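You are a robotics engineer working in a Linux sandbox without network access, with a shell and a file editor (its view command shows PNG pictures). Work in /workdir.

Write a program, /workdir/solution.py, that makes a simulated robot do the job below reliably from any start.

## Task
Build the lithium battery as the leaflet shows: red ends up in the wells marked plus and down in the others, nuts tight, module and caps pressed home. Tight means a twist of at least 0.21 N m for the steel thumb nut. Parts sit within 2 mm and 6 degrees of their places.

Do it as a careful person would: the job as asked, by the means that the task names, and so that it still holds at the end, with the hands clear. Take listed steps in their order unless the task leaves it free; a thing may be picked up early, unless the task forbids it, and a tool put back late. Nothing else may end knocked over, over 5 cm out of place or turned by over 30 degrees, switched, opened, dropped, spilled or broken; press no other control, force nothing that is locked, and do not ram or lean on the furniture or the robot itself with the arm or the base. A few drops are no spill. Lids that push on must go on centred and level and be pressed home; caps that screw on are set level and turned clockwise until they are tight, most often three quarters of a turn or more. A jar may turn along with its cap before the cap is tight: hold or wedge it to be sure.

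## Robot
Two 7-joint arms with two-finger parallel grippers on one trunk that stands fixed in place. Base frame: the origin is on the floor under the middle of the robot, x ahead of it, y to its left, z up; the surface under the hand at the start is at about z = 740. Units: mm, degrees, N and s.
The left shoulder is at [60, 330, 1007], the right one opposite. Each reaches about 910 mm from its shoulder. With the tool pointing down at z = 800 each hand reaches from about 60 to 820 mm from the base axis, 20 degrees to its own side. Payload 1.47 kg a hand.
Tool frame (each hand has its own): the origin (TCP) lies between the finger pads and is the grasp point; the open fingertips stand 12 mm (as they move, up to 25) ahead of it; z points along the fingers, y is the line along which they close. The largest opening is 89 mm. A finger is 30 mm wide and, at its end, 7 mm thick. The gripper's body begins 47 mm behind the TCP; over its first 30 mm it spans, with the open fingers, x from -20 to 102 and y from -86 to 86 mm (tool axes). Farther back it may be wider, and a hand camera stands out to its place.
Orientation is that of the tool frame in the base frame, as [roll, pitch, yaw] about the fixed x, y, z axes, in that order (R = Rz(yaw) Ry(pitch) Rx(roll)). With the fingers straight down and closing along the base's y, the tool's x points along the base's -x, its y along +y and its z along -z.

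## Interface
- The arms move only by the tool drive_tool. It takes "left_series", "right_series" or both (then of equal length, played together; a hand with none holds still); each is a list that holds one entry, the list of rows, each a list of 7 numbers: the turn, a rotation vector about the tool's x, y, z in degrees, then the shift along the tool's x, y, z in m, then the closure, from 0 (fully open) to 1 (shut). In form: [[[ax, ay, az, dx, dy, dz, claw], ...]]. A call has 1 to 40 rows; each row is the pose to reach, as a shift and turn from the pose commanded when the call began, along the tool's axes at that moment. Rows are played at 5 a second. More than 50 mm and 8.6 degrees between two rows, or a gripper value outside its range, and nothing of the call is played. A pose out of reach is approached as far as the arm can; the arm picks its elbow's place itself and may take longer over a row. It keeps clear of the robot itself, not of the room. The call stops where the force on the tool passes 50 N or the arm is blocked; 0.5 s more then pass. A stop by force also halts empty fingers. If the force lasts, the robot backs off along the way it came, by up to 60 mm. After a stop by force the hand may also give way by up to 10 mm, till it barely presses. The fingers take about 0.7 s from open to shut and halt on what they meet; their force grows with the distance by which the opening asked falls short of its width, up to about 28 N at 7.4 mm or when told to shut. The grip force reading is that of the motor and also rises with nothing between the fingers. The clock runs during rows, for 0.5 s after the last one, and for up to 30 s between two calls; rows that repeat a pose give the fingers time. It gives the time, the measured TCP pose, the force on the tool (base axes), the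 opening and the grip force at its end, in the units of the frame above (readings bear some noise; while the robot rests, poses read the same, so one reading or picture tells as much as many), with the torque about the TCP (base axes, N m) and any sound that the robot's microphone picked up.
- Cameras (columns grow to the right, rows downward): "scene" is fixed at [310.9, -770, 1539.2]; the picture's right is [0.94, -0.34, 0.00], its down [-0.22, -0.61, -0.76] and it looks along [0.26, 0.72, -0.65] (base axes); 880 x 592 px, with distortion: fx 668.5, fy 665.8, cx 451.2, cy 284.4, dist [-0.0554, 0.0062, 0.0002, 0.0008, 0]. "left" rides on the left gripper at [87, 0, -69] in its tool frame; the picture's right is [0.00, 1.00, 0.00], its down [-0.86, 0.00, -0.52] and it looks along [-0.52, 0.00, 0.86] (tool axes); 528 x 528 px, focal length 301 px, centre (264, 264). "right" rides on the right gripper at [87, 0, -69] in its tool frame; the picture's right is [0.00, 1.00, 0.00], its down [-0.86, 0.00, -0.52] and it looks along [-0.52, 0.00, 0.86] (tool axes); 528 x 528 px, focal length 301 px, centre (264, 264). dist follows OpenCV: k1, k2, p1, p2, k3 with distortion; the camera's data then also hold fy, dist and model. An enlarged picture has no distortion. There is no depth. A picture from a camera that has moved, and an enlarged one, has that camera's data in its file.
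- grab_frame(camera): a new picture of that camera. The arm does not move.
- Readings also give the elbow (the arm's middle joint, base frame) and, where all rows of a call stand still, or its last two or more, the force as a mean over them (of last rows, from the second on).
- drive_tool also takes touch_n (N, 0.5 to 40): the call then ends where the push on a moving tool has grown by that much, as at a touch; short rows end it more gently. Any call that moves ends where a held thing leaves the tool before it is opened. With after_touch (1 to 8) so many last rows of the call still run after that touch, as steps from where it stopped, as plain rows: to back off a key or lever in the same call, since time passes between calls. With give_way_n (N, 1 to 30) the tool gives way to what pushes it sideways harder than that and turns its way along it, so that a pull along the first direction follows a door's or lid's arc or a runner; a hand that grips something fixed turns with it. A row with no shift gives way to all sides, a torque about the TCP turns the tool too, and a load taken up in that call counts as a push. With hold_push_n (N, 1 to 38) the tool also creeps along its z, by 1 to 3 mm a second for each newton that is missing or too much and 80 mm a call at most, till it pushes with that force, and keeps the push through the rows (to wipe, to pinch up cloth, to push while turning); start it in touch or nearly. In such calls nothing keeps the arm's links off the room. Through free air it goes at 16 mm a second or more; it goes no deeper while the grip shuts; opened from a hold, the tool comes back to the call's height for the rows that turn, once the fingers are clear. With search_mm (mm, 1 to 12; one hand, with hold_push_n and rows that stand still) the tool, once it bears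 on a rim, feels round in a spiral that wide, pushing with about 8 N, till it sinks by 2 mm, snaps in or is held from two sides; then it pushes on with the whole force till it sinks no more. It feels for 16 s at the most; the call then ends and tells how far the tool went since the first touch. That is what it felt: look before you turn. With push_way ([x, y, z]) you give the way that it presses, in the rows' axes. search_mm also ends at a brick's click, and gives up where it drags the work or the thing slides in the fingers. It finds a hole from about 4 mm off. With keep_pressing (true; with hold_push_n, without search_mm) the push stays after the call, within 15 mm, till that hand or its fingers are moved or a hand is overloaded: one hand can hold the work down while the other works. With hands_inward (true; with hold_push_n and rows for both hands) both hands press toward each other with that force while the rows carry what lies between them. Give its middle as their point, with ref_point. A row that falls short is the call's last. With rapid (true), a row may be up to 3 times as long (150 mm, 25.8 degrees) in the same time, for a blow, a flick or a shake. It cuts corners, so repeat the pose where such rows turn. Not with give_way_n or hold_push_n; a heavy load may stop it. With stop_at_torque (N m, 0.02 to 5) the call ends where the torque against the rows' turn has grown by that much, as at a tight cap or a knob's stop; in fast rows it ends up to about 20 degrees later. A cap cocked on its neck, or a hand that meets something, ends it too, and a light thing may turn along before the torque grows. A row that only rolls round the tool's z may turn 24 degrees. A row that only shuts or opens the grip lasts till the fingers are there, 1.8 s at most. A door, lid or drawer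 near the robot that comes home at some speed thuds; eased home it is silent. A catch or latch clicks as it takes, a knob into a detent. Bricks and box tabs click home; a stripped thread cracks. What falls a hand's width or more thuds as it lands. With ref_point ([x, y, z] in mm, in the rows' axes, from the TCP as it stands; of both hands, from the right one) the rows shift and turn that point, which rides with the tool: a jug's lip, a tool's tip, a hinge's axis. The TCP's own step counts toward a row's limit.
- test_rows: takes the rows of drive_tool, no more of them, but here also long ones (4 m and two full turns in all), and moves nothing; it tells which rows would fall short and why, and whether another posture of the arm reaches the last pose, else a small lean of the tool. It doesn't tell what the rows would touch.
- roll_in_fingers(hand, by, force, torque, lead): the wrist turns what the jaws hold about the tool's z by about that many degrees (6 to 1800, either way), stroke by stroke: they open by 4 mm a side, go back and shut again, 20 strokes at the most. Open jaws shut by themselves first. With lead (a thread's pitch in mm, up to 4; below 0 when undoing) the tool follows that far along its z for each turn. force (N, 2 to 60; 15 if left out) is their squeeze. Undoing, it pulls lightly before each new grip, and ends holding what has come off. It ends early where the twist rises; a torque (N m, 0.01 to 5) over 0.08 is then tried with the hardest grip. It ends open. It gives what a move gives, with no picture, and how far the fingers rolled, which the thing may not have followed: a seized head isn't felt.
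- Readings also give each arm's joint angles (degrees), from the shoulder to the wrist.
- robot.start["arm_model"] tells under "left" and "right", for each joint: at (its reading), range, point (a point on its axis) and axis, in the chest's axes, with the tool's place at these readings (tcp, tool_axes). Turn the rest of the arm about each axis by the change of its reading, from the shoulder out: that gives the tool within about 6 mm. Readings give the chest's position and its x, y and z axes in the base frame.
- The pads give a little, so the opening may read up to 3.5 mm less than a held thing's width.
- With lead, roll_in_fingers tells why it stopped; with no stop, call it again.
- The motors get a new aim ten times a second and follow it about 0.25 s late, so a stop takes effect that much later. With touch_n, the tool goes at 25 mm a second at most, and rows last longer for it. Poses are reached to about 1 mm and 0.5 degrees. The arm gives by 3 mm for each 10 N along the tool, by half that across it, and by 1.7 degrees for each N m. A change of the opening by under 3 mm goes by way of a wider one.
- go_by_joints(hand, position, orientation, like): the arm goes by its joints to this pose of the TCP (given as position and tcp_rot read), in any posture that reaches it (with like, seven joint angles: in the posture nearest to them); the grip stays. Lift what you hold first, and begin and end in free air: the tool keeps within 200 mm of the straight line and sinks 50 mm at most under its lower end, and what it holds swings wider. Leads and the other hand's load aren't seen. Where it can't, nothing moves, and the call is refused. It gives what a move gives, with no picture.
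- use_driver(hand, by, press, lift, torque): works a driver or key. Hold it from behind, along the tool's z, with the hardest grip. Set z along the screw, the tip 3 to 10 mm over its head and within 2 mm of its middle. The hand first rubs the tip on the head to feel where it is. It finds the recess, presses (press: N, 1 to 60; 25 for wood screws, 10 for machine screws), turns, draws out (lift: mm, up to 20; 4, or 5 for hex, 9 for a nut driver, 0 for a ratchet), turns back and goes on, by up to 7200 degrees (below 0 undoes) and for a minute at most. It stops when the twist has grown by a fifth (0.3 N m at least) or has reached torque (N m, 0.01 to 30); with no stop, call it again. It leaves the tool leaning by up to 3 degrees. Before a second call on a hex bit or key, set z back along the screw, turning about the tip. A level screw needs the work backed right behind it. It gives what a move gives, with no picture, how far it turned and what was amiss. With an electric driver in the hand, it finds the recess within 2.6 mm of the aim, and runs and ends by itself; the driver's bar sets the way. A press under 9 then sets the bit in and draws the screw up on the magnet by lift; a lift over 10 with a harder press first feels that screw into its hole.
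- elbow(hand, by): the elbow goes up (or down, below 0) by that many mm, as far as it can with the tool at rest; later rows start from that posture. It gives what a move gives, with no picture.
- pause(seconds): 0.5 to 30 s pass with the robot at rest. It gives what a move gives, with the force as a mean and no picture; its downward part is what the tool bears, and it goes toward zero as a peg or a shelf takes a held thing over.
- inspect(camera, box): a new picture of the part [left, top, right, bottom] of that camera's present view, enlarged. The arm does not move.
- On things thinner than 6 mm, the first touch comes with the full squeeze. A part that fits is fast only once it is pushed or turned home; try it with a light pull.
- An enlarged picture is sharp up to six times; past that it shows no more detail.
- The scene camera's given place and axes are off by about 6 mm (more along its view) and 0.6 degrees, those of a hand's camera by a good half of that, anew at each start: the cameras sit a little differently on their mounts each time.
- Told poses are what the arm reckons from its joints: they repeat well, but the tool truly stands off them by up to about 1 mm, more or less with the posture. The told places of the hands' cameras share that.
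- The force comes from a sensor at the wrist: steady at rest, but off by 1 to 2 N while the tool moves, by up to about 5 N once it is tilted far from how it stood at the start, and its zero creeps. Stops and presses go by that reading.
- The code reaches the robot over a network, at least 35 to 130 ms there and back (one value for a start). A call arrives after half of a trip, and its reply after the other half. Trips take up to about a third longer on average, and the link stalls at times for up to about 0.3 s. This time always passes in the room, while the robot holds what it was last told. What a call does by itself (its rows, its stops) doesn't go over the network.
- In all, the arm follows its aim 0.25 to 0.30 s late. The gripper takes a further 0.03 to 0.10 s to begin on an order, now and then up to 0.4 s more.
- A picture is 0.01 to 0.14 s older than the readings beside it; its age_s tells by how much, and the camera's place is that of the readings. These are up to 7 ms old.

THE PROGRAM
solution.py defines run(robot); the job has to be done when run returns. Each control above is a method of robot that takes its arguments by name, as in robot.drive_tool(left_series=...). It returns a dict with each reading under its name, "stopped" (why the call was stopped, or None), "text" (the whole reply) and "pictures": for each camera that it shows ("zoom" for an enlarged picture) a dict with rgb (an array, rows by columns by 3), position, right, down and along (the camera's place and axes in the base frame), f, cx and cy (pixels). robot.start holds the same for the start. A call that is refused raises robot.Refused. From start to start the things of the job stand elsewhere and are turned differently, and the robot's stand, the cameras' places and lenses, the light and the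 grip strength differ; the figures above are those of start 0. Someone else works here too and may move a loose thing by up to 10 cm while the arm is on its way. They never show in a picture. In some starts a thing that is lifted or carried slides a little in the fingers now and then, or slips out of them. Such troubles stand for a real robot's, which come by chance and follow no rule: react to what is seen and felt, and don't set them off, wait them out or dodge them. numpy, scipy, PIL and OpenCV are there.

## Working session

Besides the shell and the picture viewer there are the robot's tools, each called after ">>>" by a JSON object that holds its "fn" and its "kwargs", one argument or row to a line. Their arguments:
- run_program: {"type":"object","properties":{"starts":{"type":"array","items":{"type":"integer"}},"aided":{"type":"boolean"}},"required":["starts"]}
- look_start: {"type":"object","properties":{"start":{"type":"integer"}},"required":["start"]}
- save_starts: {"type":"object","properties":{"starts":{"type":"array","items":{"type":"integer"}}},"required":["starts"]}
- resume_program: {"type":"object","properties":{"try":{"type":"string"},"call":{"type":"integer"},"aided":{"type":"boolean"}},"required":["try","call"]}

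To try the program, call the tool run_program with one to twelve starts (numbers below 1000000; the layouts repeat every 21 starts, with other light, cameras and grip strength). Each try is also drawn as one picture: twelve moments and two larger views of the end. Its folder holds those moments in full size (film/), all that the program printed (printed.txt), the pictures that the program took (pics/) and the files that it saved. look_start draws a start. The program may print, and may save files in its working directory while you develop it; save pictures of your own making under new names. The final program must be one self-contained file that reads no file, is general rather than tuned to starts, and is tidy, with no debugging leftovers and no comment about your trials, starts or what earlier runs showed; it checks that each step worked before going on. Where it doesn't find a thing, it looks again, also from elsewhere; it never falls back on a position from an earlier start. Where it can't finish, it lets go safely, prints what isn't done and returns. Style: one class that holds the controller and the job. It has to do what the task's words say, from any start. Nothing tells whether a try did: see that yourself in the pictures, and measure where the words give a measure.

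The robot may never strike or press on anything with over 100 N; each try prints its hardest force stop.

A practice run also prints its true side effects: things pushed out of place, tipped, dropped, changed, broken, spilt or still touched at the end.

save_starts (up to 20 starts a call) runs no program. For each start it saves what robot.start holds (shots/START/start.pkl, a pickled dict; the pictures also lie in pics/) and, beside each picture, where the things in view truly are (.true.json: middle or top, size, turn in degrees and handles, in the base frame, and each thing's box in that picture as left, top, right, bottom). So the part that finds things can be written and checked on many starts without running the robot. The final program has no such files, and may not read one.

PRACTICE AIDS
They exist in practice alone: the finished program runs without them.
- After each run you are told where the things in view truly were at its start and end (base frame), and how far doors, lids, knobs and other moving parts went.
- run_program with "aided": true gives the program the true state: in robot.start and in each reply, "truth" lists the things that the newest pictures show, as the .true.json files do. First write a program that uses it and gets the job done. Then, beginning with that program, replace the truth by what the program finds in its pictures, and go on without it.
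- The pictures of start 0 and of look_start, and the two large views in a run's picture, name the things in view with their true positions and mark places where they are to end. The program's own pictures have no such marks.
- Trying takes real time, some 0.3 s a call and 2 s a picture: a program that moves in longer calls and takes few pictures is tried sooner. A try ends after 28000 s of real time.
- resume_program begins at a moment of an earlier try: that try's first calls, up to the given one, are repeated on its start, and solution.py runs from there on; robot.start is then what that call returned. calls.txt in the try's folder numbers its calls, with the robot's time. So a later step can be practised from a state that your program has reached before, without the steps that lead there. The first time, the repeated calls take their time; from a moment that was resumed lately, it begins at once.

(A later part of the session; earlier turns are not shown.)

```bash
cd /workdir; cat src/c_sight.py src/d_find.py
```

```text
    # ------------------------------------------------------------ sight

    def make_view(self, picture, hand, tool, gap):
        """A picture in log RGB with its camera's pose; the hand's own pixels are blanked."""
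        view = Record(hand=hand, tool=tool, told=camera_of(picture), f=float(picture["f"]), centre=np.float32([picture["cx"], picture["cy"]]) - 0.5,
                      image=np.log(cv2.GaussianBlur(picture["rgb"].astype(np.float32), (0, 0), 0.8) + 10))
        solids = np.r_[finger_solids(gap), hand_solids(gap)[:7]] + [0, 0, 0, 1, 1, 1, 0]
        return self.blanked(view, [placed(tool, skin([solid], 8)) for solid in solids])

    def blanked(self, view, clouds):
        """The view without the pixels that clouds of points span."""
        blank, back = np.zeros(view.image.shape[:2], np.uint8), inverse(self.camera(view))
        for points in clouds:
            points = placed(back, points)
            pixels = np.clip(self.pixels(view, points[points[:, 2] > 10]), -3e4, 3e4)
            if len(pixels):
                cv2.fillConvexPoly(blank, cv2.convexHull(pixels.astype(np.int32)), 1)
        return varied(view, image=np.where(blank[..., None], np.float32(np.nan), view.image))

    def camera(self, view):
        return view.told @ self.mount[view.hand]

    @staticmethod
    def pixels(view, points):
        return points[..., :2] * (view.f / np.maximum(points[..., 2:], 1e-3)) + view.centre

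    def colours(self, view, points):
        """The picture's log RGB at points in the camera's axes; nan where it shows nothing."""
        pixels = self.pixels(view, points.reshape(-1, 3)).astype(np.float32)
        padded = np.resize(np.clip(pixels, -9, 9999), (len(pixels) // 1024 + 1, 1024, 2))
        values = cv2.remap(view.image, padded, None, cv2.INTER_LINEAR, borderValue=(np.nan,) * 3)
        return values.reshape(-1, 3)[:len(pixels)].reshape(points.shape)

    def hidden(self, view, points, things):
        """Which points lie behind the things."""
        eye, covered = self.camera(view)[:3, 3], np.zeros(len(points), bool)
        for thing in things:
            back = inverse(thing.pose)
            covered |= (entry(thing.shape.solids, placed(back, eye), spun(back, points - eye), 0.95) < 1).any(0)
        return covered

    @staticmethod
    def outline(samples, eyes, slack=0):
        """For eyes in a shape's axes: which samples show or nearly so, where, and their outward directions."""
        point, tangent, normal, behind = (samples[:, i:i + 3] for i in (0, 3, 6, 9))
        sight = eyes[..., None, :] - point
        shows = ((sight * normal).sum(-1) >= -slack) & ((sight * behind).sum(-1) <= slack)
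        outward = np.cross(tangent, sight)
        outward /= length(outward)[..., None] + 1e-9
        return shows, point + outward * samples[:, 15:], outward

    @staticmethod
    def contrast(step, colour):
        """How well steps in relative brightness per channel go with the colours of their edges."""
        along = np.einsum("...i,...i", step, np.float32(colour))
        if colour.any(-1).all():
            return along
        return np.where(colour.any(-1), along, 1.5 * np.sqrt(np.einsum("...i,...i", step, step)))

    def evidence(self, model, turns, spots, views, reach):
        """How well the outline stands out for each spot and turn, comparing points `reach` inside and outside it."""
        samples = model.samples[np.linspace(0, len(model.samples) - 1, min(len(model.samples), 160)).astype(int)]
        (total, count), tiles = np.zeros((2, len(spots), len(turns))), (spots[:, :2] // 80) @ [1, 1000]
        bulk = model.solids[:4]
        for view in views:
            self.stay_in_touch()
            back = inverse(self.camera(view))
            centres, local = placed(back, spots).astype(np.float32), back @ turns
            local[:, :3, 3] -= back[:3, 3]
            aside = abs(self.pixels(view, centres) - len(view.image) / 2).max(1)
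            inside = aside < len(view.image) / 2 + view.f * model.size / abs(centres[:, 2])
            groups = [np.flatnonzero(inside & (tiles == tile)) for tile in np.unique(tiles[inside])]
            for batch in (part for group in groups for part in np.array_split(group, len(group) * len(turns) // 15000 + 1)):
                eyes = inverse(shifted(centres[batch].mean(0)) @ local)[:, :3, 3]
                shows, points, outward = self.outline(samples, eyes)
                eyes = eyes[np.nonzero(shows)[0]]
                shows[shows] = (entry(bulk, eyes, points[shows] - eyes, 0.95) > 1).all(0)
                rows, columns = np.nonzero(shows)
                points, outward = placed(local, points)[shows], spun(local, outward)[shows]
                inner, outer = (self.colours(view, centres[batch, None] + np.float32(points + side * outward))
                                for side in (-reach, reach))
                gain = np.clip(self.contrast(inner - outer, samples[columns, 12:15]), 0, 1)
                per_turn = csr_matrix(np.eye(len(turns), dtype=np.float32))[rows]
                total[batch] += np.nan_to_num(gain) @ per_turn
                count[batch] += np.float32(np.isfinite(gain)) @ per_turn
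        return total / (count + 0.4 * len(samples))

    def match_edges(self, thing, view, reach, visible):
        """Looks across the outline for the picture's edges: points, directions, offsets, strengths, pixel sizes."""
        camera = self.camera(view)
        shows, points, outward = self.outline(thing.shape.samples, placed(inverse(thing.pose), camera[:3, 3]))
        shows &= visible
        points, outward = placed(thing.pose, points[shows]), spun(thing.pose, outward[shows])
        local, across = placed(inverse(camera), points), spun(inverse(camera), outward)
        pixel = abs(local[:, 2]) / view.f
        stride = np.maximum(reach / 10, 0.4 * pixel)[:, None]
        steps = np.arange(-13, 14)
        profile = np.exp(self.colours(view, local[:, None] + (stride * steps)[..., None] * across[:, None]))
        seen = np.isfinite(profile[:, 9:18]).all((1, 2))
        profile, stride = profile[seen], stride[seen]
        change = (profile[:, :-4] - profile[:, 4:]) / np.nanmean(profile, 1, keepdims=True)
        strength = np.nan_to_num(self.contrast(change, thing.shape.samples[shows][seen][:, None, 12:15]))
        before, at, after = strength[:, :-2], strength[:, 1:-1], strength[:, 2:]
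        peaks = np.where((at >= before) & (at >= after), np.clip(at, 0, 0.8) / (1 + (steps[3:-3] / 8) ** 2), 0)
        pick = np.arange(len(peaks)), peaks.argmax(1)
        between = (before - after)[pick] / np.minimum(2 * (before - 2 * at + after)[pick], -1e-6)
        offset = (steps[3:-3][pick[1]] + np.clip(between, -0.5, 0.5)) * stride[:, 0]
        return points[seen], outward[seen], offset, np.clip((peaks[pick] - 0.05) / 0.15, 0, 1), pixel[seen]

    def unhidden(self, thing, view, others):
        eye = placed(inverse(thing.pose), self.camera(view)[:3, 3])
        shows, points, _ = self.outline(thing.shape.samples, eye, 8)
        points = placed(thing.pose, points)
        shows &= np.isfinite(self.colours(view, placed(inverse(self.camera(view)), points))[:, 0])
        if shows.any():
            near = [t for t in others if t is not thing
                    and length(t.pose[:2, 3] - thing.pose[:2, 3]) < t.shape.size + thing.shape.size + 100]
            shows[shows] = ~self.hidden(view, points[shows], near + [thing])
        return shows

    def fit(self, things, views, reach, doubt=(20, 20, 20, 20, 20, 20), axes=np.eye(4), hand=None):
        """Draws the things' outlines onto the pictures' edges, and with `hand` corrects that camera's mount too.

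        `doubt` says how far each pose may be off: shifts and turns about the given axes.
        Each thing gets its `quality` (the share of its outline found), `seen` and `merit`.
        """
        self.stay_in_touch()
        starts, size = [thing.pose for thing in things], 6 * len(things) + 6
        stiffness = np.kron(np.eye(2), axes[:3, :3]) @ np.diag(np.array(doubt, float) ** -2) @ np.kron(np.eye(2), axes[:3, :3].T)
        reaches = [reach, reach] + list(np.geomspace(reach, 0.8, int(1.5 * np.log2(reach)) + 2)[1:])
        for turn, reach in enumerate(reaches + [0.8]):
            if turn in (0, len(reaches) - 1):
                visible = [[self.unhidden(thing, view, self.things) for view in views] for thing in things]
            rows, found = [np.zeros((0, size + 3))], [[np.zeros(0)] for _ in things]
            for i, thing in enumerate(things):
                for view, mask in zip(views, visible[i]):
                    if not mask.any():
                        continue
                    points, outward, offset, strength, pixel = self.match_edges(thing, view, reach, mask)
                    row = np.zeros((len(points), size + 3))
                    row[:, 6 * i:6 * i + 6] = np.c_[outward, np.radians(np.cross(points - thing.pose[:3, 3], outward))]
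                    if view.hand == hand:
                        back = inverse(self.camera(view))
                        across = spun(back, outward)
                        row[:, -9:-3] = -np.c_[across, np.radians(np.cross(placed(back, points), across))]
                    row[:, -3:] = np.c_[offset, strength, np.hypot(0.6 * pixel, 0.15)]
                    rows.append(row)
                    found[i].append(strength * (abs(offset) < 0.45 + 1.2 * pixel))
            if turn == len(reaches):
                break
            rows = np.vstack(rows)
            slope, (offset, strength, noise) = rows[:, :-3], rows[:, -3:].T
            prior, pull = np.eye(size) * 1e-2, np.zeros(size)
            for i, (thing, start) in enumerate(zip(things, starts)):
                part = slice(6 * i, 6 * i + 6)
                prior[part, part] = 10 * stiffness
                pull[part] = 10 * stiffness @ np.r_[start[:3, 3] - thing.pose[:3, 3], turn_of(start @ inverse(thing.pose))]
            step, noise = np.zeros(size), np.maximum(noise, reach / 5)
            for _ in range(5):
                weight = strength / (noise ** 2 + (offset - slope @ step) ** 2)
                step = np.linalg.solve(slope.T * weight @ slope + prior, slope.T @ (weight * offset) + pull)
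            for thing, move in zip(things, step.reshape(-1, 6)):
                thing.pose = shifted(move[:3]) @ about(thing.pose, move[3:], thing.pose[:3, 3])
            if hand:
                self.mount[hand] = self.mount[hand] @ frame(step[-3:], step[-6:-3])
        for thing, hits in zip(things, map(np.concatenate, found)):
            thing.seen, thing.quality = len(hits), hits.sum() / max(len(hits), 1)
            thing.merit = thing.seen * thing.quality ** 4

    def floor(self, points):
        """The height of the bare table or tray under points."""
        board, on_tray = SHAPES["tray"].solids[0], np.ones(points.shape[:-1], bool)
        for tray in self.of_kind("tray"):
            on_tray = (abs(placed(inverse(tray.pose), points)[..., :2]) < board[3:5]).all(-1)
        return TABLE + 2 * board[5] * on_tray

    def of_kind(self, kind):
        return [thing for thing in self.things if thing.kind == kind]

    def forget(self, thing):
        self.things = [other for other in self.things if other is not thing]

    def stands_out(self, model, spots, view):
        """How much more of the model's cue colour each spot shows than its surroundings."""
        self.stay_in_touch()
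        around, back = turned(Z, np.arange(0, 360, 45))[:, :3, 0], inverse(self.camera(view))
        probes = np.r_[[0 * Z], around[::2] * model.step, around * 1.25 * model.size]
        points, strength = placed(back, spots), np.zeros(len(spots))
        inside = np.flatnonzero(np.isfinite(self.colours(view, points)[:, 0]))
        for batch in np.array_split(inside, len(inside) // 20000 + 1):
            values = self.colours(view, points[batch, None] + spun(back, probes))
            steps = self.contrast(values[:, :5, None] - values[:, None, 5:], model.cue)
            strength[batch] = np.nan_to_num(np.sort(steps, -1)[..., 2]).max(-1)
        return strength

    def spots(self, model, centre, radius):
        """The places near a point where a thing may rest on the floor or, if it has fallen, have its middle."""
        spots = lattice(*[c + np.arange(-r, r + 1, model.step) for c, r in zip(centre, np.resize(radius, 2))], [0.0])
        spots = spots[spots[:, 0] > self.brink + 5]
        if model.haunt:
            spots = spots[(abs(placed(inverse(self.holder.pose), spots))[:, :2] < model.haunt).all(1)]
        floor = self.floor(spots) if model.kind not in ("tray", "leaflet") else np.full(len(spots), TABLE)
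        relief = relief_of([thing for thing in self.things if not (model.fallen and thing.kind == "leaflet")])
        if not model.fallen:
            return (spots + np.outer(floor, Z))[(under(relief, spots, 6) < floor + 12.5) | (model.cue is None)]
        supports = np.array([under(relief, spots, int(share * model.size)) for share in (0, 0.3, 0.6, 1)])
        heights, levels = -spun(model.rests, model.hull)[..., 2].min(1), np.arange(TABLE, CRUISE + 20, model.step)
        above = levels - supports[..., None]
        held = ((above > heights.min() - model.step / 2) & (above < heights.max() + model.step / 2)).any(0)
        spot, level = np.nonzero(held & (supports[-1] > floor + 2)[:, None])
        return spots[spot] + np.outer(levels[level], Z)

    def candidates(self, model, views, centre, radius):
        """Spots and turns in which a thing may rest, how well each pair explains the views, and each spot's promise."""
        spots = self.spots(model, centre, radius)
        turns, cues = (self.holder.pose if model.haunt else np.eye(4)) @ model.rests, np.ones(len(spots))
        turns[:, :2, 3] = 0
        turns[:, 2, 3] = 0 if model.fallen else -spun(turns, model.hull)[..., 2].min(1)
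        known = [(thing.kind, placed(thing.pose, corners)) for thing in self.things for corners in thing.shape.corners
                 if not (model.fallen and thing.kind in BASES)]
        known = [points for name, points in known if name != "tray" or points[:, 2].max() > TRAY_TOP + 8]
        views = [self.blanked(view, known) for view in views]
        if model.cue is not None and len(spots):
            alike = [placed(self.holder.pose @ seat, model.hull) for kind, seat in self.seated if kind == model.kind]
            cues = [self.stands_out(model, spots + turns[:, 2, 3].mean() * Z, self.blanked(view, alike)) for view in views]
            cues = np.sort(cues, 0)[-2:].sum(0)
            best = np.argsort(-cues)[:min(200000 // len(turns), (cues > 0.3).sum())]
            spots, cues = spots[best], cues[best]
        scores = self.evidence(model, turns, spots, views, 0.7 * model.step)
        return spots, turns, scores, scores.max(1) * np.sqrt(np.clip(cues, 1, 6))

    def trials(self, model, views, count, spots, turns, scores, promise):
        """The best fit in each of the most promising places."""
        trials, axes = [], turns[:, :3, [2] if model.rotary else [0, 2]].swapaxes(1, 2)
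        for tries in range(14 + 2 * count):
            enough = tries > (1 if model.size > 100 else 2 + 2 * count) and sum(t.quality > 0.7 for t in trials) >= count
            if enough or promise.max(initial=0) < 0.1:
                break
            near = np.flatnonzero(length(spots - spots[promise.argmax()]) < 0.5 * model.size + 2 * model.step)
            local, least, rivals = scores[near], 0.6 * scores[near].max(), []
            scores[near], promise[near] = 0, 0
            while len(rivals) < (6 if count < 3 else 3) and local.max() > least:
                spot, turn = np.unravel_index(local.argmax(), local.shape)
                rivals.append(self.polish(model, shifted(spots[near[spot]]) @ turns[turn], views))
                same_place = length((spots[near] - spots[near[spot]]) * (1, 1, 3)) < 30
                local[np.ix_(same_place, angle_between(axes, axes[turn]).max(1) < min(9 * model.step, 32))] = 0
            trials += sorted(filter(self.possible, rivals), key=lambda thing: thing.merit)[-1:]
        return trials

    def search(self, models, views, centre, radius, count=1):
        """Up to `count` further things like one of the models that the views show within `radius` of a point."""
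        found, trials = [], []
        for model in models:
            trials += self.trials(model, views, count, *self.candidates(model, views, centre, radius))
        for trial in trials:
            trial.merit *= 0.4 ** sum(length(trial.pose[:3, 3] - place) < 15 for place in self.mistaken)
        for trial in sorted(trials, key=lambda trial: -trial.merit):
            if len(found) < count and not any(self.overlap(trial, thing) for thing in found):
                found.append(trial)
        return found

    def models(self, kind):
        """The ways to look for a thing: once the work has begun, a part may also have fallen anyhow."""
        return [SHAPES[kind], FALLEN[kind]] if self.surveys > 1 and kind in FALLEN else [SHAPES[kind]]

    def polish(self, model, pose, views):
        """Refines a rough pose on its rest, or off it where that fits clearly better."""
        spots = pose[:3, 3] + lattice(*[np.linspace(-0.6, 0.6, 5) * model.step] * 2, [0])
        turns = turned(Z, np.linspace(-1, 1, 7) * np.degrees(1.2 * model.step / model.size)) @ shifted(-pose[:3, 3]) @ pose
        scores = self.evidence(model, turns, spots, views, 0.4 * model.step)
        spot, turn = np.unravel_index(scores.argmax(), scores.shape)
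        thing = Record(kind=model.kind, shape=model, pose=shifted(spots[spot]) @ turns[turn], examined=False)
        self.fit([thing], views, *((model.step, LOOSE) if model.fallen else (0.6 * model.step, RESTING)))
        if model.kind in FALLEN and 0.25 < thing.quality < 0.85:
            leaning = varied(thing)
            self.fit([leaning], views, model.step, LOOSE)
            if leaning.quality > max(thing.quality + 0.12, 0.6):
                return leaning
        return thing

    def possible(self, thing):
        return (thing.quality > 0.45 and thing.seen > 12 and thing.pose[0, 3] > self.brink
                and not any(self.overlap(thing, other) for other in self.things))

    @staticmethod
    def overlap(thing, other):
        """Whether a good part of a thing lies inside another."""
        points = placed(inverse(other.pose) @ thing.pose, thing.shape.core)
        solids = other.shape.solids[:1 if other.kind == "tray" else None, None]
        offsets = abs(points - solids[..., :3]) / solids[..., 3:6]
        inside = (offsets < 1).all(-1) & (length(offsets[..., :2]) * solids[..., 6] < 1)
        return inside.any(0).mean() > 0.12
```

```bash
cd /workdir; cat src/e_look.py src/f_plan.py
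```

```text
    def follow(self, thing, views, reach=4, doubt=RESTING, axes=np.eye(4), least=0.5):
        """Refits a thing where it was.  True if it is there, False if not, None if the views show too little of it."""
        before = thing.pose
        self.fit([thing], views, reach, doubt, axes)
        if thing.seen < 16 or thing.quality < least:
            thing.pose = before
        return None if thing.seen < 16 else bool(thing.quality >= least)

    # ------------------------------------------------------------ looking around

    def look(self, centre=None, radius=None):
        """A view from the working hand's camera, enlarged to a ball around a point if one is given."""
        if not self.settled:
            self.call("pause", seconds=0.5)
        eye = self.eye[self.hand]
        middle, half = np.full(2, eye.half), eye.half
        if centre is not None:
            local = placed(inverse(self.tool() @ eye.pose @ self.mount[self.hand]), centre)
            half = int(np.clip(eye.f * radius / local[2], eye.half / 6, eye.half))
            middle = np.clip(middle + local[:2] * eye.f / local[2], half, 2 * eye.half - half).round()
        box = np.r_[middle - half, middle + half].astype(int).tolist()
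        picture = self.call("inspect", camera=self.hand, box=box)["pictures"]["zoom"]
        return self.make_view(picture, self.hand, self.tool(), float(self.read("finger_gap")))

    def look_at(self, thing, margin=30):
        return self.look(thing.pose[:3, 3], thing.shape.size + margin)

    def bearing(self, point):
        """The heading in which the arm stretches out toward a point."""
        return np.degrees(np.arctan2(*(point - self.arms[self.hand].points[1])[1::-1]))

    def aim(self, target, distance, heading, tilt, thing=None):
        """Points the camera at a target from a free and unhidden place, near to a wished heading and tilt.

        The heading counts from the way that the arm stretches out.
        """
        arm, eye, relief = self.arms[self.hand], self.eye[self.hand].pose, self.relief_without(thing)
        choices = lattice(np.arange(-120, 121, 15), np.arange(-15, 61, 7.5))
        tools = tool_at(target, self.bearing(target) + choices[:, 0], choices[:, 1]) @ shifted(-placed(eye, distance * Z))
        joints = postures(arm, tools)
        tools, choices, joints = (values[np.isfinite(joints[:, 0])] for values in (tools, choices, joints))
        sight = np.linspace(target, (tools @ eye)[:, :3, 3], 40)[3:]
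        free = ((clearance(relief_of(self.things), tools, self.outside(), 20) > 25)
                & (self.room(self.hand, joints, relief) > 10) & (self.spacing(self.hand, joints) > 10))
        if not free.any():
            raise Trouble(f"the {self.hand} camera cannot be aimed at {target.round()}")
        cost = length((choices - (heading, tilt)) / (30, 15)) + 4 * (under(relief, sight, 8) > sight[..., 2]).any(0)
        self.travel(tools[free][cost[free].argmin()])

    def use_nearer(self, point):
        if length((point - self.arms[self.hand].points[1])[:2]) > 560:
            self.use(min(HANDS, key=lambda hand: length(point - self.arms[hand].points[1])))

    def unfold(self):
        """Takes both arms out of their first postures, the left one away from the wall beside it."""
        self.hand = "right"
        self.go(postures(self.arms["right"], tool_at((450, -200, 1190), 0, 10)))
        self.hand = "left"
        self.go(self.read("joint angles") + (20, 0, 0, 0, 0, 0, 30))
        self.go(postures(self.arms["left"], tool_at((520, 200, 1100))))
        self.go(self.arms["left"].rest)

    def find_station(self):
        """Finds the holder and its lid, and calibrates the cameras on them."""
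        self.hand, views = "right", []
        for place in ((450, -200, 1190), (560, -60, 1150), (400, 0, 1150), (600, -250, 1150)):
            if views:
                self.travel(tool_at(place, 0, 10))
            views.append(self.look())
            self.things = []
            for holder in self.search([SHAPES["holder"]], views, (590, -10), 200):
                self.things = [holder]
                self.things += self.search([SHAPES["lid"]], views, placed(holder.pose, -160 * X)[:2], 170)
            if len(self.things) == 2:
                break
        else:
            raise Trouble("the holder and its lid were not found")
        self.holder, lid = self.things
        self.walls, self.brink = self.holder.pose[:2, 3] + (355, 575), self.holder.pose[0, 3] - 285
        for hand in HANDS[::-1]:
            self.use(hand)
            views = []
            for thing, heading, tilt in ((lid, 90, 7), (lid, 0, 0), (self.holder, 0, 38), (lid, -90, 7)):
                self.aim(thing.pose[:3, 3] + 20 * Z, 330, heading, tilt, thing)
                views.append(self.look_at(thing, 60))
            for reach in (10, 4):
                for thing in self.things:
                    thing.pose = levelled(thing.pose, TRAY_TOP)
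                self.fit(self.things, views, reach, RESTING, hand=hand)
            self.align_readings(views)

    def align_readings(self, views):
        """Splits the offset between told camera and told tool into the camera's place and a bias of the readings."""
        slopes = np.vstack([np.c_[view.tool[:3, :3], X, Y] for view in views])
        offsets = np.concatenate([(view.told - view.tool)[:3, 3] for view in views])
        self.eye[self.hand].pose[:3, 3], self.bias[self.hand][:2] = np.split(np.linalg.lstsq(slopes, offsets)[0], [3])

    def survey(self):
        """Looks over the table, from other places each time, and returns the things that it newly finds."""
        aside, wishes = SURVEYS[self.surveys % len(SURVEYS)]
        self.surveys += 1
        views, middle = [], self.holder.pose[:3, 3] - 55 * X
        for tray in self.of_kind("tray"):
            middle = tray.pose[:3, 3] + 20 * X
        for hand in (self.hand, OTHER[self.hand]):
            self.use(hand)
            self.open_to(WIDEST)
            centre = middle + np.sign(self.arms[hand].points[1, 1]) * aside * Y
            for heading, tilt in wishes:
                self.aim(centre + 90 * Z, 450, heading, tilt)
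                views += [self.look()] + [self.look(centre + offset, 140) for offset in lattice((-120, 120), (-120, 120), [0])]
        for thing in list(self.things):
            if thing is not self.holder and self.follow(thing, views) is False:
                self.forget(thing)
        known = list(self.things)
        for kind, count in self.to_come.items():
            offset, radius = {"tray": (-20, 130), "leaflet": (240, (90, 350))}.get(kind, (0, (270, aside + 275)))
            if kind == "holder":
                self.find_holder(views)
            elif len(self.of_kind(kind)) < count:
                self.things += self.search(self.models(kind), views, (middle + offset * X)[:2], radius,
                                           count - len(self.of_kind(kind)))
        return [thing for thing in self.things if all(thing is not other for other in known)]

    def find_parts(self):
        """Surveys the table till all parts are known, three times at most.  What turns up late is examined."""
        for _ in range(3):
            for thing in self.survey():
                if self.surveys > 1 and thing.kind in FALLEN:
                    self.attempt(partial(self.examine, thing))
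            if all(len(self.of_kind(kind)) == count for kind, count in self.to_come.items()):
                return
        if not self.of_kind("tray"):
            raise Trouble("the tray was not found")

    def find_holder(self, views):
        """Follows the holder with all that is built on it, and looks around for it if it has been moved."""
        self.holder.pose = levelled(self.holder.pose, TRAY_TOP)
        there = self.follow(self.holder, views)
        if there is False:
            self.forget(self.holder)
            found = self.search([self.holder.shape], views, self.holder.pose[:2, 3], 130)
            self.things.append(self.holder)
            if not found:
                raise Trouble("the holder is not where it was")
            self.holder.pose = found[0].pose
        return there is not None

    def examine(self, thing):
        """Finds out from close by how a small part lies."""
        place, views = thing.pose[:3, 3], []
        self.use_nearer(place)
        self.forget(thing)
        for wishes, least in ((((50, 0), (-50, 0)), 0.78), (((-110, 7), (0, 45), (110, 7)), 0.52)):
            for heading, tilt in wishes:
                self.aim(place, 250, heading, tilt)
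                views.append(self.look(place, thing.shape.size + 45))
            self.fit([thing], views, 4, LOOSE)
            models = self.models(thing.kind) + [refined(SHAPES[thing.kind])]
            rivals = [rival for model in models for rival in self.search([model], views, place[:2], 20)]
            for rival in sorted(rivals, key=lambda rival: rival.quality)[-1:]:
                if rival.quality > thing.quality - 0.12:
                    thing.pose, thing.quality, thing.seen = rival.pose, rival.quality, rival.seen
            if thing.quality > least and self.possible(thing):
                thing.examined = True
                return self.things.append(thing)
        self.mistaken.append(place)
        raise Trouble(f"the {thing.kind} is not where it was")

    # ------------------------------------------------------------ planning

    def room(self, hand, joints, relief):
        """By how much each posture keeps the arm off the things, the walls and the hooks on the left wall."""
        points = bones(self.arms[hand], joints)
        above = points[:, 2:7, 2] - under(relief, points[:, 2:7], 45) - 50
        ahead, aside = np.moveaxis(self.walls - points[..., :2], -1, 0)
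        return np.c_[above, ahead, aside - np.interp(ahead, (945, 1000), (0, 95))].min(1)

    def spacing(self, hand, joints):
        """By how much each posture keeps the arm off the resting one."""
        apart = length(bones(self.arms[hand], joints)[:, :, None] - self.arms[OTHER[hand]].resting)
        return (apart - np.r_[GIRTHS, [65] * 5] - GIRTHS[:, None] - 30).min((1, 2))

    def effort(self, hand, tools, points, relief, lift):
        """What it costs to come straight down to each tool pose, to take a part and to put one down; inf if it can't."""
        arm, keep = self.arms[hand], np.arange(len(tools))
        for passes in (lambda poses: clearance(relief, poses, points.tips, 2) > -3.5,
                       lambda poses: np.isfinite(postures(arm, poses) + postures(arm, raised(poses, lift)))[:, 0],
                       lambda poses: clearance(relief, poses, points.back, 10) > 5,
                       lambda poses: clearance(relief, poses, points.front, 5) > 3,
                       lambda poses: self.room(hand, postures(arm, poses), relief) > 0,
                       lambda poses: self.room(hand, postures(arm, raised(poses, lift)), relief) > -10,
                       lambda poses: self.spacing(hand, postures(arm, raised(poses, lift))) > -10):
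            keep = keep[passes(tools[keep])] if len(keep) else keep
        costs, tools = np.full((2, len(tools)), np.inf), tools[keep]
        joints = postures(arm, tools).T
        near, around = (clearance(relief, tools, points.fingers, margin) for margin in (2, 6))
        lean = angle_between(tools[:, :3, 2], -Z) / 55
        cost = (lean + lean ** 3 + 3 * abs(tools[:, 2, 1]) + (joints[0] / 65) ** 4 + (36 / joints[3]) ** 4
                + (joints[4] / 110) ** 2 + (15 / joints[5]) ** 2 + (joints[6] / 130) ** 4
                + 0.7 * (around < np.minimum(near - 3, 1.5)) + 0.25 * np.clip(3.5 - near, 0, 9)
                + 1.5 * (clearance(relief, tools, points.front, 10) < 7)
                + np.maximum(1 - self.spacing(hand, joints.T) / 40, 0))
        for failed in self.failures:
            cost += 4 * (length((tools - failed)[:, :3, 3]) < 25) * (length((tools - failed)[:, :3, :3]).max(1) < 0.4)
        costs[:, keep] = np.where(near > [[1.5], [-3.5]], cost, np.inf)
        return costs

    @staticmethod
    def twins(kind, pose):
        """The poses that look the same as this one; a round part that lies gets some with a level y axis."""
        if SHAPES[kind].rotary and abs(pose[2, 2]) < 0.97:
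            pose = pose @ turned(Z, np.degrees(np.arctan2(pose[2, 1], pose[2, 0])))
        return pose @ TWINS[kind]

    @staticmethod
    def lift(kind, pose):
        """How far a part is raised from a pose before it is carried off."""
        return max(CRUISE - placed(pose, SHAPES[kind].hull)[:, 2].min(), 50)

    def efforts(self, kind, pose, relief, wanted=True, limits=(69, 999), askew=0.62):
        """The costs of holding a part in a pose, by purpose (take, put), twin, hand and grip."""
        self.stay_in_touch()
        twins, tables = self.twins(kind, pose), []
        sizes = np.cumsum([len(way.grips) for way in PINCHES[kind]])
        for way, chosen in zip(PINCHES[kind], np.split(np.broadcast_to(wanted, (2, sizes[-1])), sizes[:-1], 1)):
            upward = np.moveaxis(twins[:, 2, :3] @ way.grips[:, :3, :3], 0, 1)
            sound = ((-upward[..., 2] > np.cos(np.radians(limits[0]))) & (abs(upward[..., 1]) < askew)
                     & (abs(inverse(way.grips)[:, 0, 3]) < limits[1]))
            tables.append(np.full((2, len(twins), 2, len(way.grips)), np.inf))
            for side, hand in enumerate(HANDS):
                twin, grip = np.nonzero(sound & chosen[side])
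                if len(grip):
                    tables[-1][:, twin, side, grip] = way.costs[grip] / 2 + self.effort(
                        hand, twins[twin] @ way.grips[grip], way.points, relief, self.lift(kind, pose))
        return np.concatenate(tables, -1)

    def parks(self, kind, relief, near):
        """Poses in which a part can be set down on free, even ground."""
        model, poses = SHAPES[kind], []
        spots = placed(self.of_kind("tray")[0].pose, lattice(np.arange(-145, 200, 15), np.arange(-450, 451, 15), [0]))
        spots[:, 2] = self.floor(spots)
        ring = turned(Z, np.arange(0, 360, 45))[:, :3, 0]
        spots = spots[(self.floor(spots[:, None] + 22 * ring) == spots[:, 2:]).all(1)
                      & (under(relief, spots, 22) < spots[:, 2] + 1)]
        merit = sum(under(relief, spots, margin) < spots[:, 2] + 13 for margin in (30, 45, 60, 80, 100))
        merit = merit - length(spots[:, :2] - near[:2]) / 150
        for _ in range(20):
            spot = spots[merit.argmax()]
            merit[length(spots - spot) < 75] = -np.inf
            for turn in PARK_TURNS[kind]:
                pose = shifted(spot - spun(turn, model.hull)[:, 2].min() * Z) @ turn
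                points = placed(pose, model.hull)
                if (under(relief, points, 6) < spot[2] + 1).all() and (self.floor(points) == spot[2]).all():
                    poses.append(pose)
        return poses

    def plan(self, things, goal, handicaps=(0,), ahead=()):
        """The first move of the cheapest way that brings one of the things to the goal, with stops if need be.

        `ahead` lists what will have been built by then; given that, the move is always one to a stop.
        """
        kind = things[0].kind
        relief = relief_of([*ahead, *(thing for thing in self.things if thing.kind != kind or not self.on_holder(thing))])
        finish = self.efforts(kind, goal, relief, limits=LEAN_LIMITS[kind])[0].min(0)
        starts = np.array([self.efforts(kind, thing.pose, self.relief_without(thing))[0].min(0) + handicap
                           for thing, handicap in zip(things, handicaps)])
        starts[:, HANDS.index(OTHER[self.hand])] += 0.7
        stops, puts, parks, middle = [goal], np.array([finish]), None, (things[np.argmin(handicaps)].pose + goal)[:3, 3] / 2
        for depth, wanted in enumerate((None, np.isfinite(finish) | np.isfinite(starts).any(0), True)):
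            if depth:
                parks = parks or self.parks(kind, relief, middle)
                tables = np.array([self.efforts(kind, park, relief, wanted, askew=0.2 if SHAPES[kind].rotary else 0.62).min(1) for park in parks])
                takes, sets = np.moveaxis(tables.reshape(-1, 2, *finish.shape), 1, 0)
                places = np.reshape(parks, (-1, 1, 1, 4, 4))[..., :3, 3]
                sets = sets + length(places - middle) / 400 + 1.5 * (places[..., 0] < self.brink + SAFELY_IN)
                stops, puts = [goal] + parks, np.r_[finish[None], sets + np.inf]
                for _ in range(depth ** 2):
                    puts[1:] = sets + (takes + puts.min(0)).min((1, 2), keepdims=True) + REGRIP_COST
            if ahead:
                puts[0] = np.inf
            totals = starts + puts.min(0)
            if totals.min() < min(handicaps) + 9 + 12 * depth:
                break
        if not np.isfinite(totals.min()):
            raise Trouble(f"no way was found to bring the {kind} to its place")
        which, side, grip = np.unravel_index(totals.argmin(), totals.shape)
        stop, only = puts[:, side, grip].argmin(), np.zeros(finish.shape, bool)
        only[side, grip] = True
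        relief = self.relief_without(things[which])
        ends = [self.twins(kind, pose)[self.efforts(kind, pose, relief, only)[purpose, :, side, grip].argmin()]
                for purpose, pose in enumerate((things[which].pose, stops[stop]))]
        way, grip = [(way, pose) for way in PINCHES[kind] for pose in way.grips][grip]
        return Record(thing=things[which], hand=HANDS[side], way=way, grip=grip, start=ends[0], end=ends[1],
                      final=stop == 0, cost=totals.min())

    def on_holder(self, thing, margin=10):
        offset = placed(inverse(self.holder.pose), thing.pose[:3, 3])
        return (abs(offset[:2]) < SHAPES["holder"].solids[0, 3:5] + margin).all()

    def relief_without(self, thing):
        return relief_of([other for other in self.things if other is not thing])
```

```bash
cd /workdir; sed -n 1,250p src/g_job.py
```

```text
    # ------------------------------------------------------------ handling

    @staticmethod
    def backed_off(tool, distance):
        """The tool pose raised by a distance along the planes of its pads."""
        upward = Z - tool[2, 1] * tool[:3, 1]
        return shifted(distance * upward / upward[2]) @ tool

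    def come_down(self, tool, overshoot=0, target=None):
        """Comes down to a tool pose, by touch where anything is near; returns how far short of it the hand ends."""
        points, load = self.outside(), self.load and self.load.thing
        guard = np.clip(10 - clearance(self.relief_without(load), tool[None], points, 10)[0], 15, 110)
        self.move(raised(self.backed_off(tool, min(guard, 30)), max(guard - 30, 0)))
        if target and self.follow(target, [self.look_at(target)], least=0.25) is False:
            raise Trouble(f"the {target.kind} is not where it was")
        return self.feel(self.backed_off(tool, min(guard, 30)), self.backed_off(tool, -overshoot)) - overshoot

    def draw_back(self):
        """Raises the hand and its load to the height at which it travels."""
        start = self.backed_off(self.tool(), 30)
        self.move(start, raised(start, max(CRUISE - placed(start, self.outside())[:, 2].min(), 15)))

    def skimming(self, stations, end, relief, margin=6):
        """Tool poses that hold the load just clear of everything, for rows of x, y and progress toward a posture."""
        start = self.read("joint angles")
        tools = tool_of(self.arms[self.hand], start + stations[:, 2:] * (end - start))
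        tools[:, :3, 3] = stations * (1, 1, 0) - spun(tools, self.load.pose[:3, 3])
        return raised(tools, SKIM - clearance(relief, tools, self.outside(), margin)[:, None])

    def fits_arm(self, tools, relief):
        """Which tool poses the arm can take without coming near anything."""
        joints = postures(self.arms[self.hand], tools, slack=3)
        fits = np.isfinite(joints[:, 0])
        fits[fits] = (self.room(self.hand, joints[fits], relief) > -10) & (self.spacing(self.hand, joints[fits]) > -20)
        return fits

    def low_way(self, tool, relief):
        """The way to a tool pose on which the load is least high, and least near to other things and the table's edge."""
        end, ends = self.posture(tool), (np.array([self.tool(), tool]) @ self.load.pose)[:, :2, 3]
        spots = np.r_[ends, lattice(*map(np.arange, ends.min(0) - 130, ends.max(0) + 130, (12, 12)))]
        apart = length(spots[2:, None] - ends)
        stations = np.c_[spots, np.r_[0, 1, apart[:, 0] / apart.sum(1)]]
        tools, wider = (self.skimming(stations, end, relief, margin) for margin in (6, 16))
        heights = placed(tools @ self.load.pose, self.load.thing.shape.hull)[..., 2].min(1)
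        risks = (1 + ((heights - self.floor(stations)) / 30) ** 2 + 0.5 * (self.floor(stations) == TABLE)
                 + np.minimum(wider - tools, 30)[:, 2, 3] / 15 + 1e3 * ~self.fits_arm(tools, relief))
        stations = stations[cheapest_route(spots, heights, risks * np.interp(spots[:, 0] - self.brink, (0, SAFELY_IN), (6, 1)))]
        turn = abs(end - self.read("joint angles")).max()
        run = np.r_[0, np.cumsum(length(np.diff(stations, axis=0) * (1, 1, 1.6 * turn + 0.01)))]
        marks = np.linspace(0, run[-1], 2 * int(run[-1] / 13) + 3)
        tools = self.skimming(np.transpose([np.interp(marks, run, column) for column in stations.T]), end, relief)
        tools[:, 2, 3] = maximum_filter1d(tools[:, 2, 3], 5)
        return tools[::2]

    def carry_to(self, tool, above):
        """Carries the load to a height above a tool pose: low and slowly, so that it has not far to fall."""
        relief = self.relief_without(self.load.thing)
        above = max(above, SKIM - clearance(relief, tool[None], self.outside(), 5)[0])
        way = self.low_way(raised(tool, above), relief)
        way[-1, 2, 3] = max(way[-1, 2, 3], tool[2, 3] + above)
        if not self.fits_arm(way, relief).all():
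            self.draw_back()
            self.travel(raised(tool, self.lift(self.load.thing.kind, tool @ self.load.pose)))
            way = []
        self.move(*way, raised(tool, above), step=16)

    def take(self, move):
        """Grips a part as planned, after a last look at it."""
        thing = move.thing
        self.use(move.hand)
        self.open_to(move.way.opening)
        thing.pose = move.start
        self.travel(raised(thing.pose @ move.grip, self.lift(thing.kind, thing.pose)))
        views = [self.look(), self.look_at(thing)]
        for other in list(self.things):
            near = other.kind in PINCHES and length((other.pose - thing.pose)[:3, 3]) < 170 + other.shape.size
            if near and self.follow(other, views, least=0.45 if other is thing else 0.25) is False:
                raise Trouble(f"the {other.kind} is not where it was")
        tool = thing.pose @ move.grip
        self.failures.append(tool)
        thing.examined = False
        if self.come_down(tool, target=thing) > 2.5:
            raise Trouble(f"the fingers met something on their way to the {thing.kind}")
        self.open_to(0)
        if not max(move.way.width - 4.5, 0.8) < self.read("finger_gap") < move.way.width + 2.5:
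            self.forget(thing)
            self.mistaken.append(thing.pose[:3, 3])
            raise Trouble(f"the fingers did not close on the {thing.kind}")
        slack = (inverse(self.tool()) @ tool)[:3, 3] * (1, 0, 1)
        self.load = Record(thing=thing, way=move.way, pose=shifted(slack) @ inverse(move.grip), origin=thing.pose)

    def check_load(self, views):
        """Sees how the part sits in the fingers: as it was gripped, slid down a little, or plainly otherwise.

        The divider shows only its edge and is taken to sit as it was gripped.
        """
        thing, tool = self.load.thing, self.tool()
        if thing.kind == "divider":
            return
        self.forget(thing)
        trials = [varied(thing, pose=self.backed_off(tool, -drop) @ self.load.pose) for drop in (0, 4, 8)]
        for trial in trials:
            self.fit([trial], views, 3, GRIPPED, tool)
        best = max(trials, key=lambda trial: trial.quality + 0.1 * (trial is trials[0]))
        if best.quality < 0.45:
            best.pose = thing.pose
            self.fit([best], views, 10, SLID, tool)
        if best.seen >= 16 and best.quality > 0.7:
            thing.pose, self.load.pose = best.pose, inverse(tool) @ best.pose
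        self.things.append(thing)

    def release(self):
        """Lets go of the load and draws back; returns the part."""
        thing, opening, self.load = self.load.thing, self.load.way.opening, None
        self.failures.pop()
        self.open_to(opening)
        self.draw_back()
        return thing

    def put_down(self, pose):
        self.carry_to(pose @ inverse(self.load.pose), 15)
        self.check_load([self.look_at(self.load.thing)])
        self.come_down(pose @ inverse(self.load.pose), 2)
        self.release()

    def attempt(self, *steps):
        """Does each of the steps as far as it goes."""
        for step in steps:
            try:
                step()
            except Trouble as trouble:
                print(f"Trouble: {trouble}")

    def recover(self, trouble):
        """Puts back whatever is held, clears the hand and looks everything over again."""
        print(f"Trouble: {trouble}")
        self.attempt(self.get_clear, self.get_clear, self.let_go, self.find_parts)

    def get_clear(self):
        if self.opening[self.hand] == 0 and not self.load:
            self.open_to(min(self.read("finger_gap") + 12, WIDEST))
        if placed(self.tool(), self.outside())[:, 2].min() < CRUISE - 5:
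            self.draw_back()
        if self.load:
            self.put_down(self.load.origin)

    def choose(self, kind, goal):
        """The next move that brings a part of this kind toward the goal.  What may lie anyhow is examined first."""
        things = self.of_kind(kind)
        if not things:
            raise Trouble(f"no {kind} is in sight")
        for thing in things:
            if not thing.examined and (kind in SMALL_PARTS or kind == "cell" and abs(thing.pose[2, 2]) < 0.95):
                self.examine(thing)
        return self.plan(things, goal, [self.handicap(thing, goal) for thing in things])

    def handicap(self, thing, goal):
        """A cell that lies on the holder goes first, then those the right way up, and of them the nearest."""
        if thing.kind != "cell":
            return 0
        wrong = thing.pose[2, 2] > -0.9 if goal[2, 2] < 0 else thing.pose[2, 2] < -0.9
        return 20 * wrong + 3 * (not self.on_holder(thing, (112, 45))) - 60 * self.on_holder(thing)

    def make_room(self):
        """Moves small parts away from beside the holder while the hand can still get at them."""
        lid = dict(SEATS)["lid"]
        built = Record(pose=self.holder.pose, shape=joined(SHAPES["holder"], SHAPES["lid"], lid))
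        relief = relief_of([built, *self.of_kind("tray"), *self.of_kind("leaflet")])
        for thing in [thing for thing in self.things if thing.kind in SMALL_PARTS]:
            if length((thing.pose - built.pose)[:3, 3]) > 260 or self.efforts(thing.kind, thing.pose, relief)[0].min() < 4:
                continue
            if not thing.examined:
                self.examine(thing)
            try:
                move = self.plan([thing], built.pose @ dict(SEATS)[thing.kind], ahead=[built])
            except Trouble:
                continue
            self.take(move)
            self.put_down(move.end)

    # ------------------------------------------------------------ the job

    def line_up(self, seat):
        """Looks at the holder and at the load, and returns the tool pose that seats the one on the other."""
        views = [self.look(), self.look_at(self.load.thing)]
        self.check_load(views)
        self.find_holder(views)
        return self.holder.pose @ seat @ inverse(self.load.pose)

    def carry(self, seat, above):
        """Carries the load to a height above its seat, wherever the holder stands by then."""
        tool, self.offered = self.holder.pose @ seat @ inverse(self.load.pose), True
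        for _ in range(3):
            self.carry_to(tool, above)
            expected, tool = tool, self.line_up(seat)
            if length((tool - expected)[:3, 3]) < 3.5:
                return tool
        raise Trouble("the holder does not stay in its place")

    def lower_onto(self, seat, above, within, step=4.5):
        """Lowers the load by touch till it is within a height of its seat, trying a little aside if it is not."""
        for nudge in NUDGES:
            tool = shifted(nudge) @ self.carry(seat, above)
            end = raised(tool, -2)
            if (self.feel(raised(tool, above - 2), end, step=step) < within + 2
                    or self.feel(end, force=8, step=1.5) < within + 2):
                return
        raise Trouble(f"the {self.load.thing.kind} does not go into its place")

    def sits(self, kind, seat):
        """Whether a part is seen in its place, from where the hand is or from two more sides; the divider from aside."""
        thing = Record(kind=kind, shape=SEATED[kind], pose=self.holder.pose @ seat)
        for wish in (None, (0, 0), (0, 55))[kind == "divider":]:
            if wish:
                self.aim(thing.pose[:3, 3], 280, *wish)
            views = [self.look(), self.look_at(thing)]
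            self.things.append(thing)
            self.follow(self.holder, views)
            self.forget(thing)
            thing.pose = goal = self.holder.pose @ seat
            there = self.follow(thing, views, 4, (3, 3, 0.3, 2, 2, 2))
            if there and length((thing.pose - goal)[:3, 3]) < 2.5 and angle_between(thing.pose[:3, 2], goal[:3, 2]) < 5:
                return True
        return False

    def confirm(self, thing, seat):
        self.forget(thing)
        if not self.sits(thing.kind, seat):
            raise Trouble(f"the {thing.kind} does not sit in its place")
        self.attach(thing.kind, seat)

    def attach(self, kind, seat):
        """Makes a part in its place a piece of the holder."""
        self.seated.append((kind, seat))
        self.to_come[kind] -= 1
        self.offered = False
        self.holder.shape = joined(self.holder.shape, SEATED[kind], seat)

    def fit_cell(self, seat):
        self.lower_onto(seat, 32, 4)
        self.confirm(self.release(), seat)

    def fit_divider(self, seat):
        """Sets one corner into its slot first, and slides it against the slot's end so that the other corner clears."""
        for nudge in NUDGES[1:4]:
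            tool, free = shifted(nudge) @ self.carry(seat, 50), self.read("ft_force")
            across, along = self.holder.pose[:3, :2].T
            along = along * np.sign(along @ tool[:3, 2] + 1e-3)
            dipped = about(tool, 4 * np.cross(Z, along), self.holder.pose[:3, 3] + 100 * along + 9 * Z)
```

```bash
cd /workdir; sed -n 250,470p src/g_job.py
```

```text
            dipped = about(tool, 4 * np.cross(Z, along), self.holder.pose[:3, 3] + 100 * along + 9 * Z)
            if self.feel(*[shifted(height * Z - 3 * along) @ dipped for height in (42, 24)]) > 3:
                continue
            centred = shifted(0.45 * ((self.read("ft_force") - free) @ across) * across)
            dipped, tool = centred @ dipped, centred @ tool
            self.move(shifted(24 * Z + along) @ dipped, shifted(21 * Z + 0.5 * along) @ tool, step=2, dwell=2)
            if self.feel(raised(tool, -1), force=7) < 9:
                return self.confirm(self.release(), seat)
        raise Trouble("the divider does not go into its slots")

    def fit_lid(self, seat):
        self.lower_onto(seat, 26, 2.5)
        self.confirm(self.release(), seat)

    def fit_module(self, seat):
        self.lower_onto(seat, 20, 12, step=2)
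        self.snap_home(seat, 22, search_mm=3)

    def fit_cap(self, seat):
        self.lower_onto(seat, 25, 4, step=3)
        self.snap_home(seat, 15)

    def snap_home(self, seat, force, **options):
        """Presses the load till it snaps; if no snap is heard, the fingertips press it once more."""
        if not self.snaps:
            self.press(force, **options)
        thing = self.release()
        if not self.snaps:
            self.follow(thing, [self.look_at(thing)], 6, LOOSE)
            if length((thing.pose - self.holder.pose @ seat)[:2, 3]) > 3:
                raise Trouble(f"the {thing.kind} has missed its place")
            self.press_top(thing.kind, seat)
        self.confirm(thing, seat)

    def press_top(self, kind, seat):
        """Presses a part home with the shut fingertips."""
        top = (self.holder.pose @ seat)[:3, 3] + SHAPES[kind].hull[:, 2].max() * Z
        self.use_nearer(top)
        tools = tool_at(top, self.bearing(top), np.array([0, 8, 16, 24])) @ shifted(-fingertip(0) * Z)
        tool = tools[np.isfinite(postures(self.arms[self.hand], raised(tools, 60))[:, 0]).argmax()]
        tool = raised(tool, 15 * abs(tool[2, 0]))
        self.open_to(0)
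        self.travel(raised(tool, 40))
        self.move(raised(tool, 14))
        self.feel(raised(tool, -2), step=2)
        self.press(30)
        short = self.tool()[2, 3] - tool[2, 3]
        self.draw_back()
        self.open_to(50)
        if not self.snaps and short > 1.5:
            raise Trouble(f"the {kind} does not snap home")

    def take_over(self, kind, seat):
        """Accepts a part that has got into its place in spite of trouble; returns whether there is one."""
        goal, known = self.holder.pose @ seat, self.things
        self.things = [thing for thing in known if thing.kind != kind or length((thing.pose - goal)[:3, 3]) > 15]
        if kind == "nut" or not self.sits(kind, seat):
            self.things, self.offered = known, False
            return False
        if kind in SMALL_PARTS:
            self.press_top(kind, seat)
        self.attach(kind, seat)
        return True

    def bring(self, kind, seat):
        """Brings one part into its place, by way of stops if need be."""
        if self.offered and self.take_over(kind, seat):
            return None
        for _ in range(8):
            goal = raised(self.holder.pose @ seat, 6 * (kind == "divider"))
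            move = self.choose(kind, goal)
            self.take(move)
            if move.final:
                self.snaps = 0
                return getattr(self, "fit_" + kind.split()[-1])(seat @ inverse(goal) @ move.end)
            self.put_down(move.end)
        raise Trouble(f"the {kind} was set down too often")

    # ------------------------------------------------------------ nuts

    def round_nut(self, centre):
        """The tool pose round a nut, wound back for a clockwise stroke."""
        return tool_at(centre + 22.8 * Z, self.bearing(centre) + STROKE / 2)

    def roll(self, angle, gap, pace=23.9, **options):
        """Sets the fingers, and then rolls the tool about its z; clockwise it follows the thread."""
        angles = np.linspace(0, angle, int(abs(angle) / pace) + 2)
        return self.drive(np.outer(angles, [0, 0, 1, 0, 0, PITCH / 360 * (angle > 0)]), gap, **options)

    def stroke(self, angle, gap=23, **options):
        """Turns the nut between the fingers, opens them and winds back; returns whether the turn was stopped."""
        start = self.aimed[self.hand]
        stopped = self.roll(angle, gap, **options)["stopped"]
        self.roll(60 - (turn_of(inverse(start) @ self.aimed[self.hand])[2] + 60) % 360, NUT_OPENING)
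        return stopped

    def fit_nut(self, seat):
        """Sets a nut on its stud and turns it till the thread holds it against a light pull."""
        goal = self.holder.pose @ seat
        winding = turn_of(self.round_nut(goal[:3, 3]) @ self.load.pose @ inverse(goal))[2]
        self.lower_onto(raised(seat, THREAD_LENGTH) @ turned(Z, winding), 14, 5, step=2)
        self.press(5, search_mm=3)
        load, self.load = self.load, None
        self.stroke(STROKE, 0, pace=8, hold_push_n=2, ref_point=load.pose[:3, 3].tolist())
        tool = self.round_nut(load.thing.pose[:3, 3])
        for _ in range(3):
            self.move(tool)
            self.stroke(STROKE, hold_push_n=2)
            self.move(tool)
            self.open_to(0)
            if self.move(raised(tool, 3), step=0.5, dwell=2, touch_n=3):
                self.open_to(NUT_OPENING)
                self.draw_back()
                self.forget(load.thing)
                return self.attach("nut", seat)
            self.feel(raised(tool, -1), step=1)
            self.open_to(NUT_OPENING)
        self.open_to(0)
        self.load, load.pose = load, inverse(tool) @ shifted(load.thing.pose[:3, 3])
        raise Trouble("the nut does not take the thread")

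    def gauge_nut(self, seat):
        """Looks at a nut on its stud from two sides; returns its middle and how far it is above the lid."""
        for _ in range(3):
            centre, views = (self.holder.pose @ seat)[:3, 3], []
            if np.isnan(postures(self.arms[self.hand], raised(self.round_nut(centre), 50))[0]):
                self.use(OTHER[self.hand])
            self.open_to(NUT_OPENING)
            for turn in (180, 0):
                self.travel(raised(self.round_nut(centre), 50) @ turned(Z, turn))
                views += [self.look(), self.look(centre, 50)]
            self.find_holder(views)
            lid, nut = (Record(kind=kind, shape=SHAPES[kind], pose=self.holder.pose @ pose)
                        for kind, pose in (("lid", dict(SEATS)["lid"]), ("nut", raised(seat, 3))))
            if (length(nut.pose[:3, 3] - centre) < 15 and self.follow(lid, views, 3, (1, 1, 1, 1, 0.3, 1))
                    and self.follow(nut, views, 6, (1, 1, 6, 1, 1, 0.1))):
                return nut.pose[:3, 3], (inverse(lid.pose) @ nut.pose)[2, 3] + LID_SEAT - seat[2, 3]
        raise Trouble("the nut cannot be seen on its stud")

    def run_down(self, seat):
        """Turns a nut till it is just above the lid: one nut alone would lever the lid's other end up."""
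        for _ in range(5):
            centre, gap = self.gauge_nut(seat)
            if gap < 1.3:
                return
            self.come_down(self.round_nut(centre))
            angle = (gap - 0.75) / PITCH * 360
            for share in np.diff(np.r_[0:angle:STROKE, angle]):
                self.stroke(share)
            self.draw_back()
        raise Trouble("the nut does not run down")

    def twist(self):
        """The greatest steady twist that the nut stands while the pads creep over one of its teeth."""
        start, loose, twists = self.aimed[self.hand], self.read("moment")[2], [0]
        while len(twists) < 13 and max(twists) < FIRM - 0.04:
            self.drive([[0, 0, 0, 0, 0, 0]] + [[0, 0, 3, 0, 0, 0]] * 3, 0)
            twists.append(self.read("moment")[2] - loose)
        self.open_to(NUT_OPENING)
        self.move(start)
        return max(twists)

    def tighten(self, seat):
        """Turns a nut till it bears, then as firmly as the fingers can, and feels that it is tight."""
        self.come_down(self.round_nut(self.gauge_nut(seat)[0]))
        for _ in range(5):
            if self.stroke(STROKE, 0, pace=8, stop_at_torque=BEARING):
                break
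        for _ in range(3):
            self.stroke(STROKE, 0, pace=8, stop_at_torque=FIRM)
            if self.twist() > TIGHT:
                return self.draw_back()
        raise Trouble("the nut does not get tight")

    # ------------------------------------------------------------ the whole

    def persist(self, step, *arguments):
        for _ in range(8):
            try:
                return step(*arguments)
            except Trouble as trouble:
                self.recover(trouble)
        raise Trouble("a step failed again and again")

    def steps(self):
        """The job in the leaflet's order: what each step achieves, its method and its arguments."""
        first, second = (seat for kind, seat in SEATS if kind == "nut")
        steps = []
        for kind, seat in SEATS:
            steps += [("", self.make_room)] * (kind == "cell")
            steps += [(f"{kind} in its place", self.bring, kind, seat)]
            steps += [("nut run down", self.run_down, seat)] * (kind == "nut")
            steps += [("nut tight", self.tighten, each) for each in (second, first, second) if seat is second]
        return steps

    def let_go(self):
        """Sets down what is still held, right below the hand."""
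        if self.load:
            tool = self.tool()
            self.feel(raised(tool, TABLE - placed(tool, self.outside())[:, 2].min()), step=9)
            self.release()

    def build(self):
        steps = self.steps()
        self.attempt(self.unfold)
        try:
            self.find_station()
            self.persist(self.find_parts)
            for name, *step in steps[len(self.done):]:
                self.persist(*step)
                self.done.append(name)
        except Trouble as trouble:
            left = Counter(name for name, *_ in steps[len(self.done):] if name)
            print(f"Stopped, as {trouble}.  Not done:", ", ".join(f"{name} ({count} x)" for name, count in left.items()))
        self.attempt(self.get_clear, self.let_go, self.rest)


def run(robot):
    BatteryBuilder(robot).build()
```

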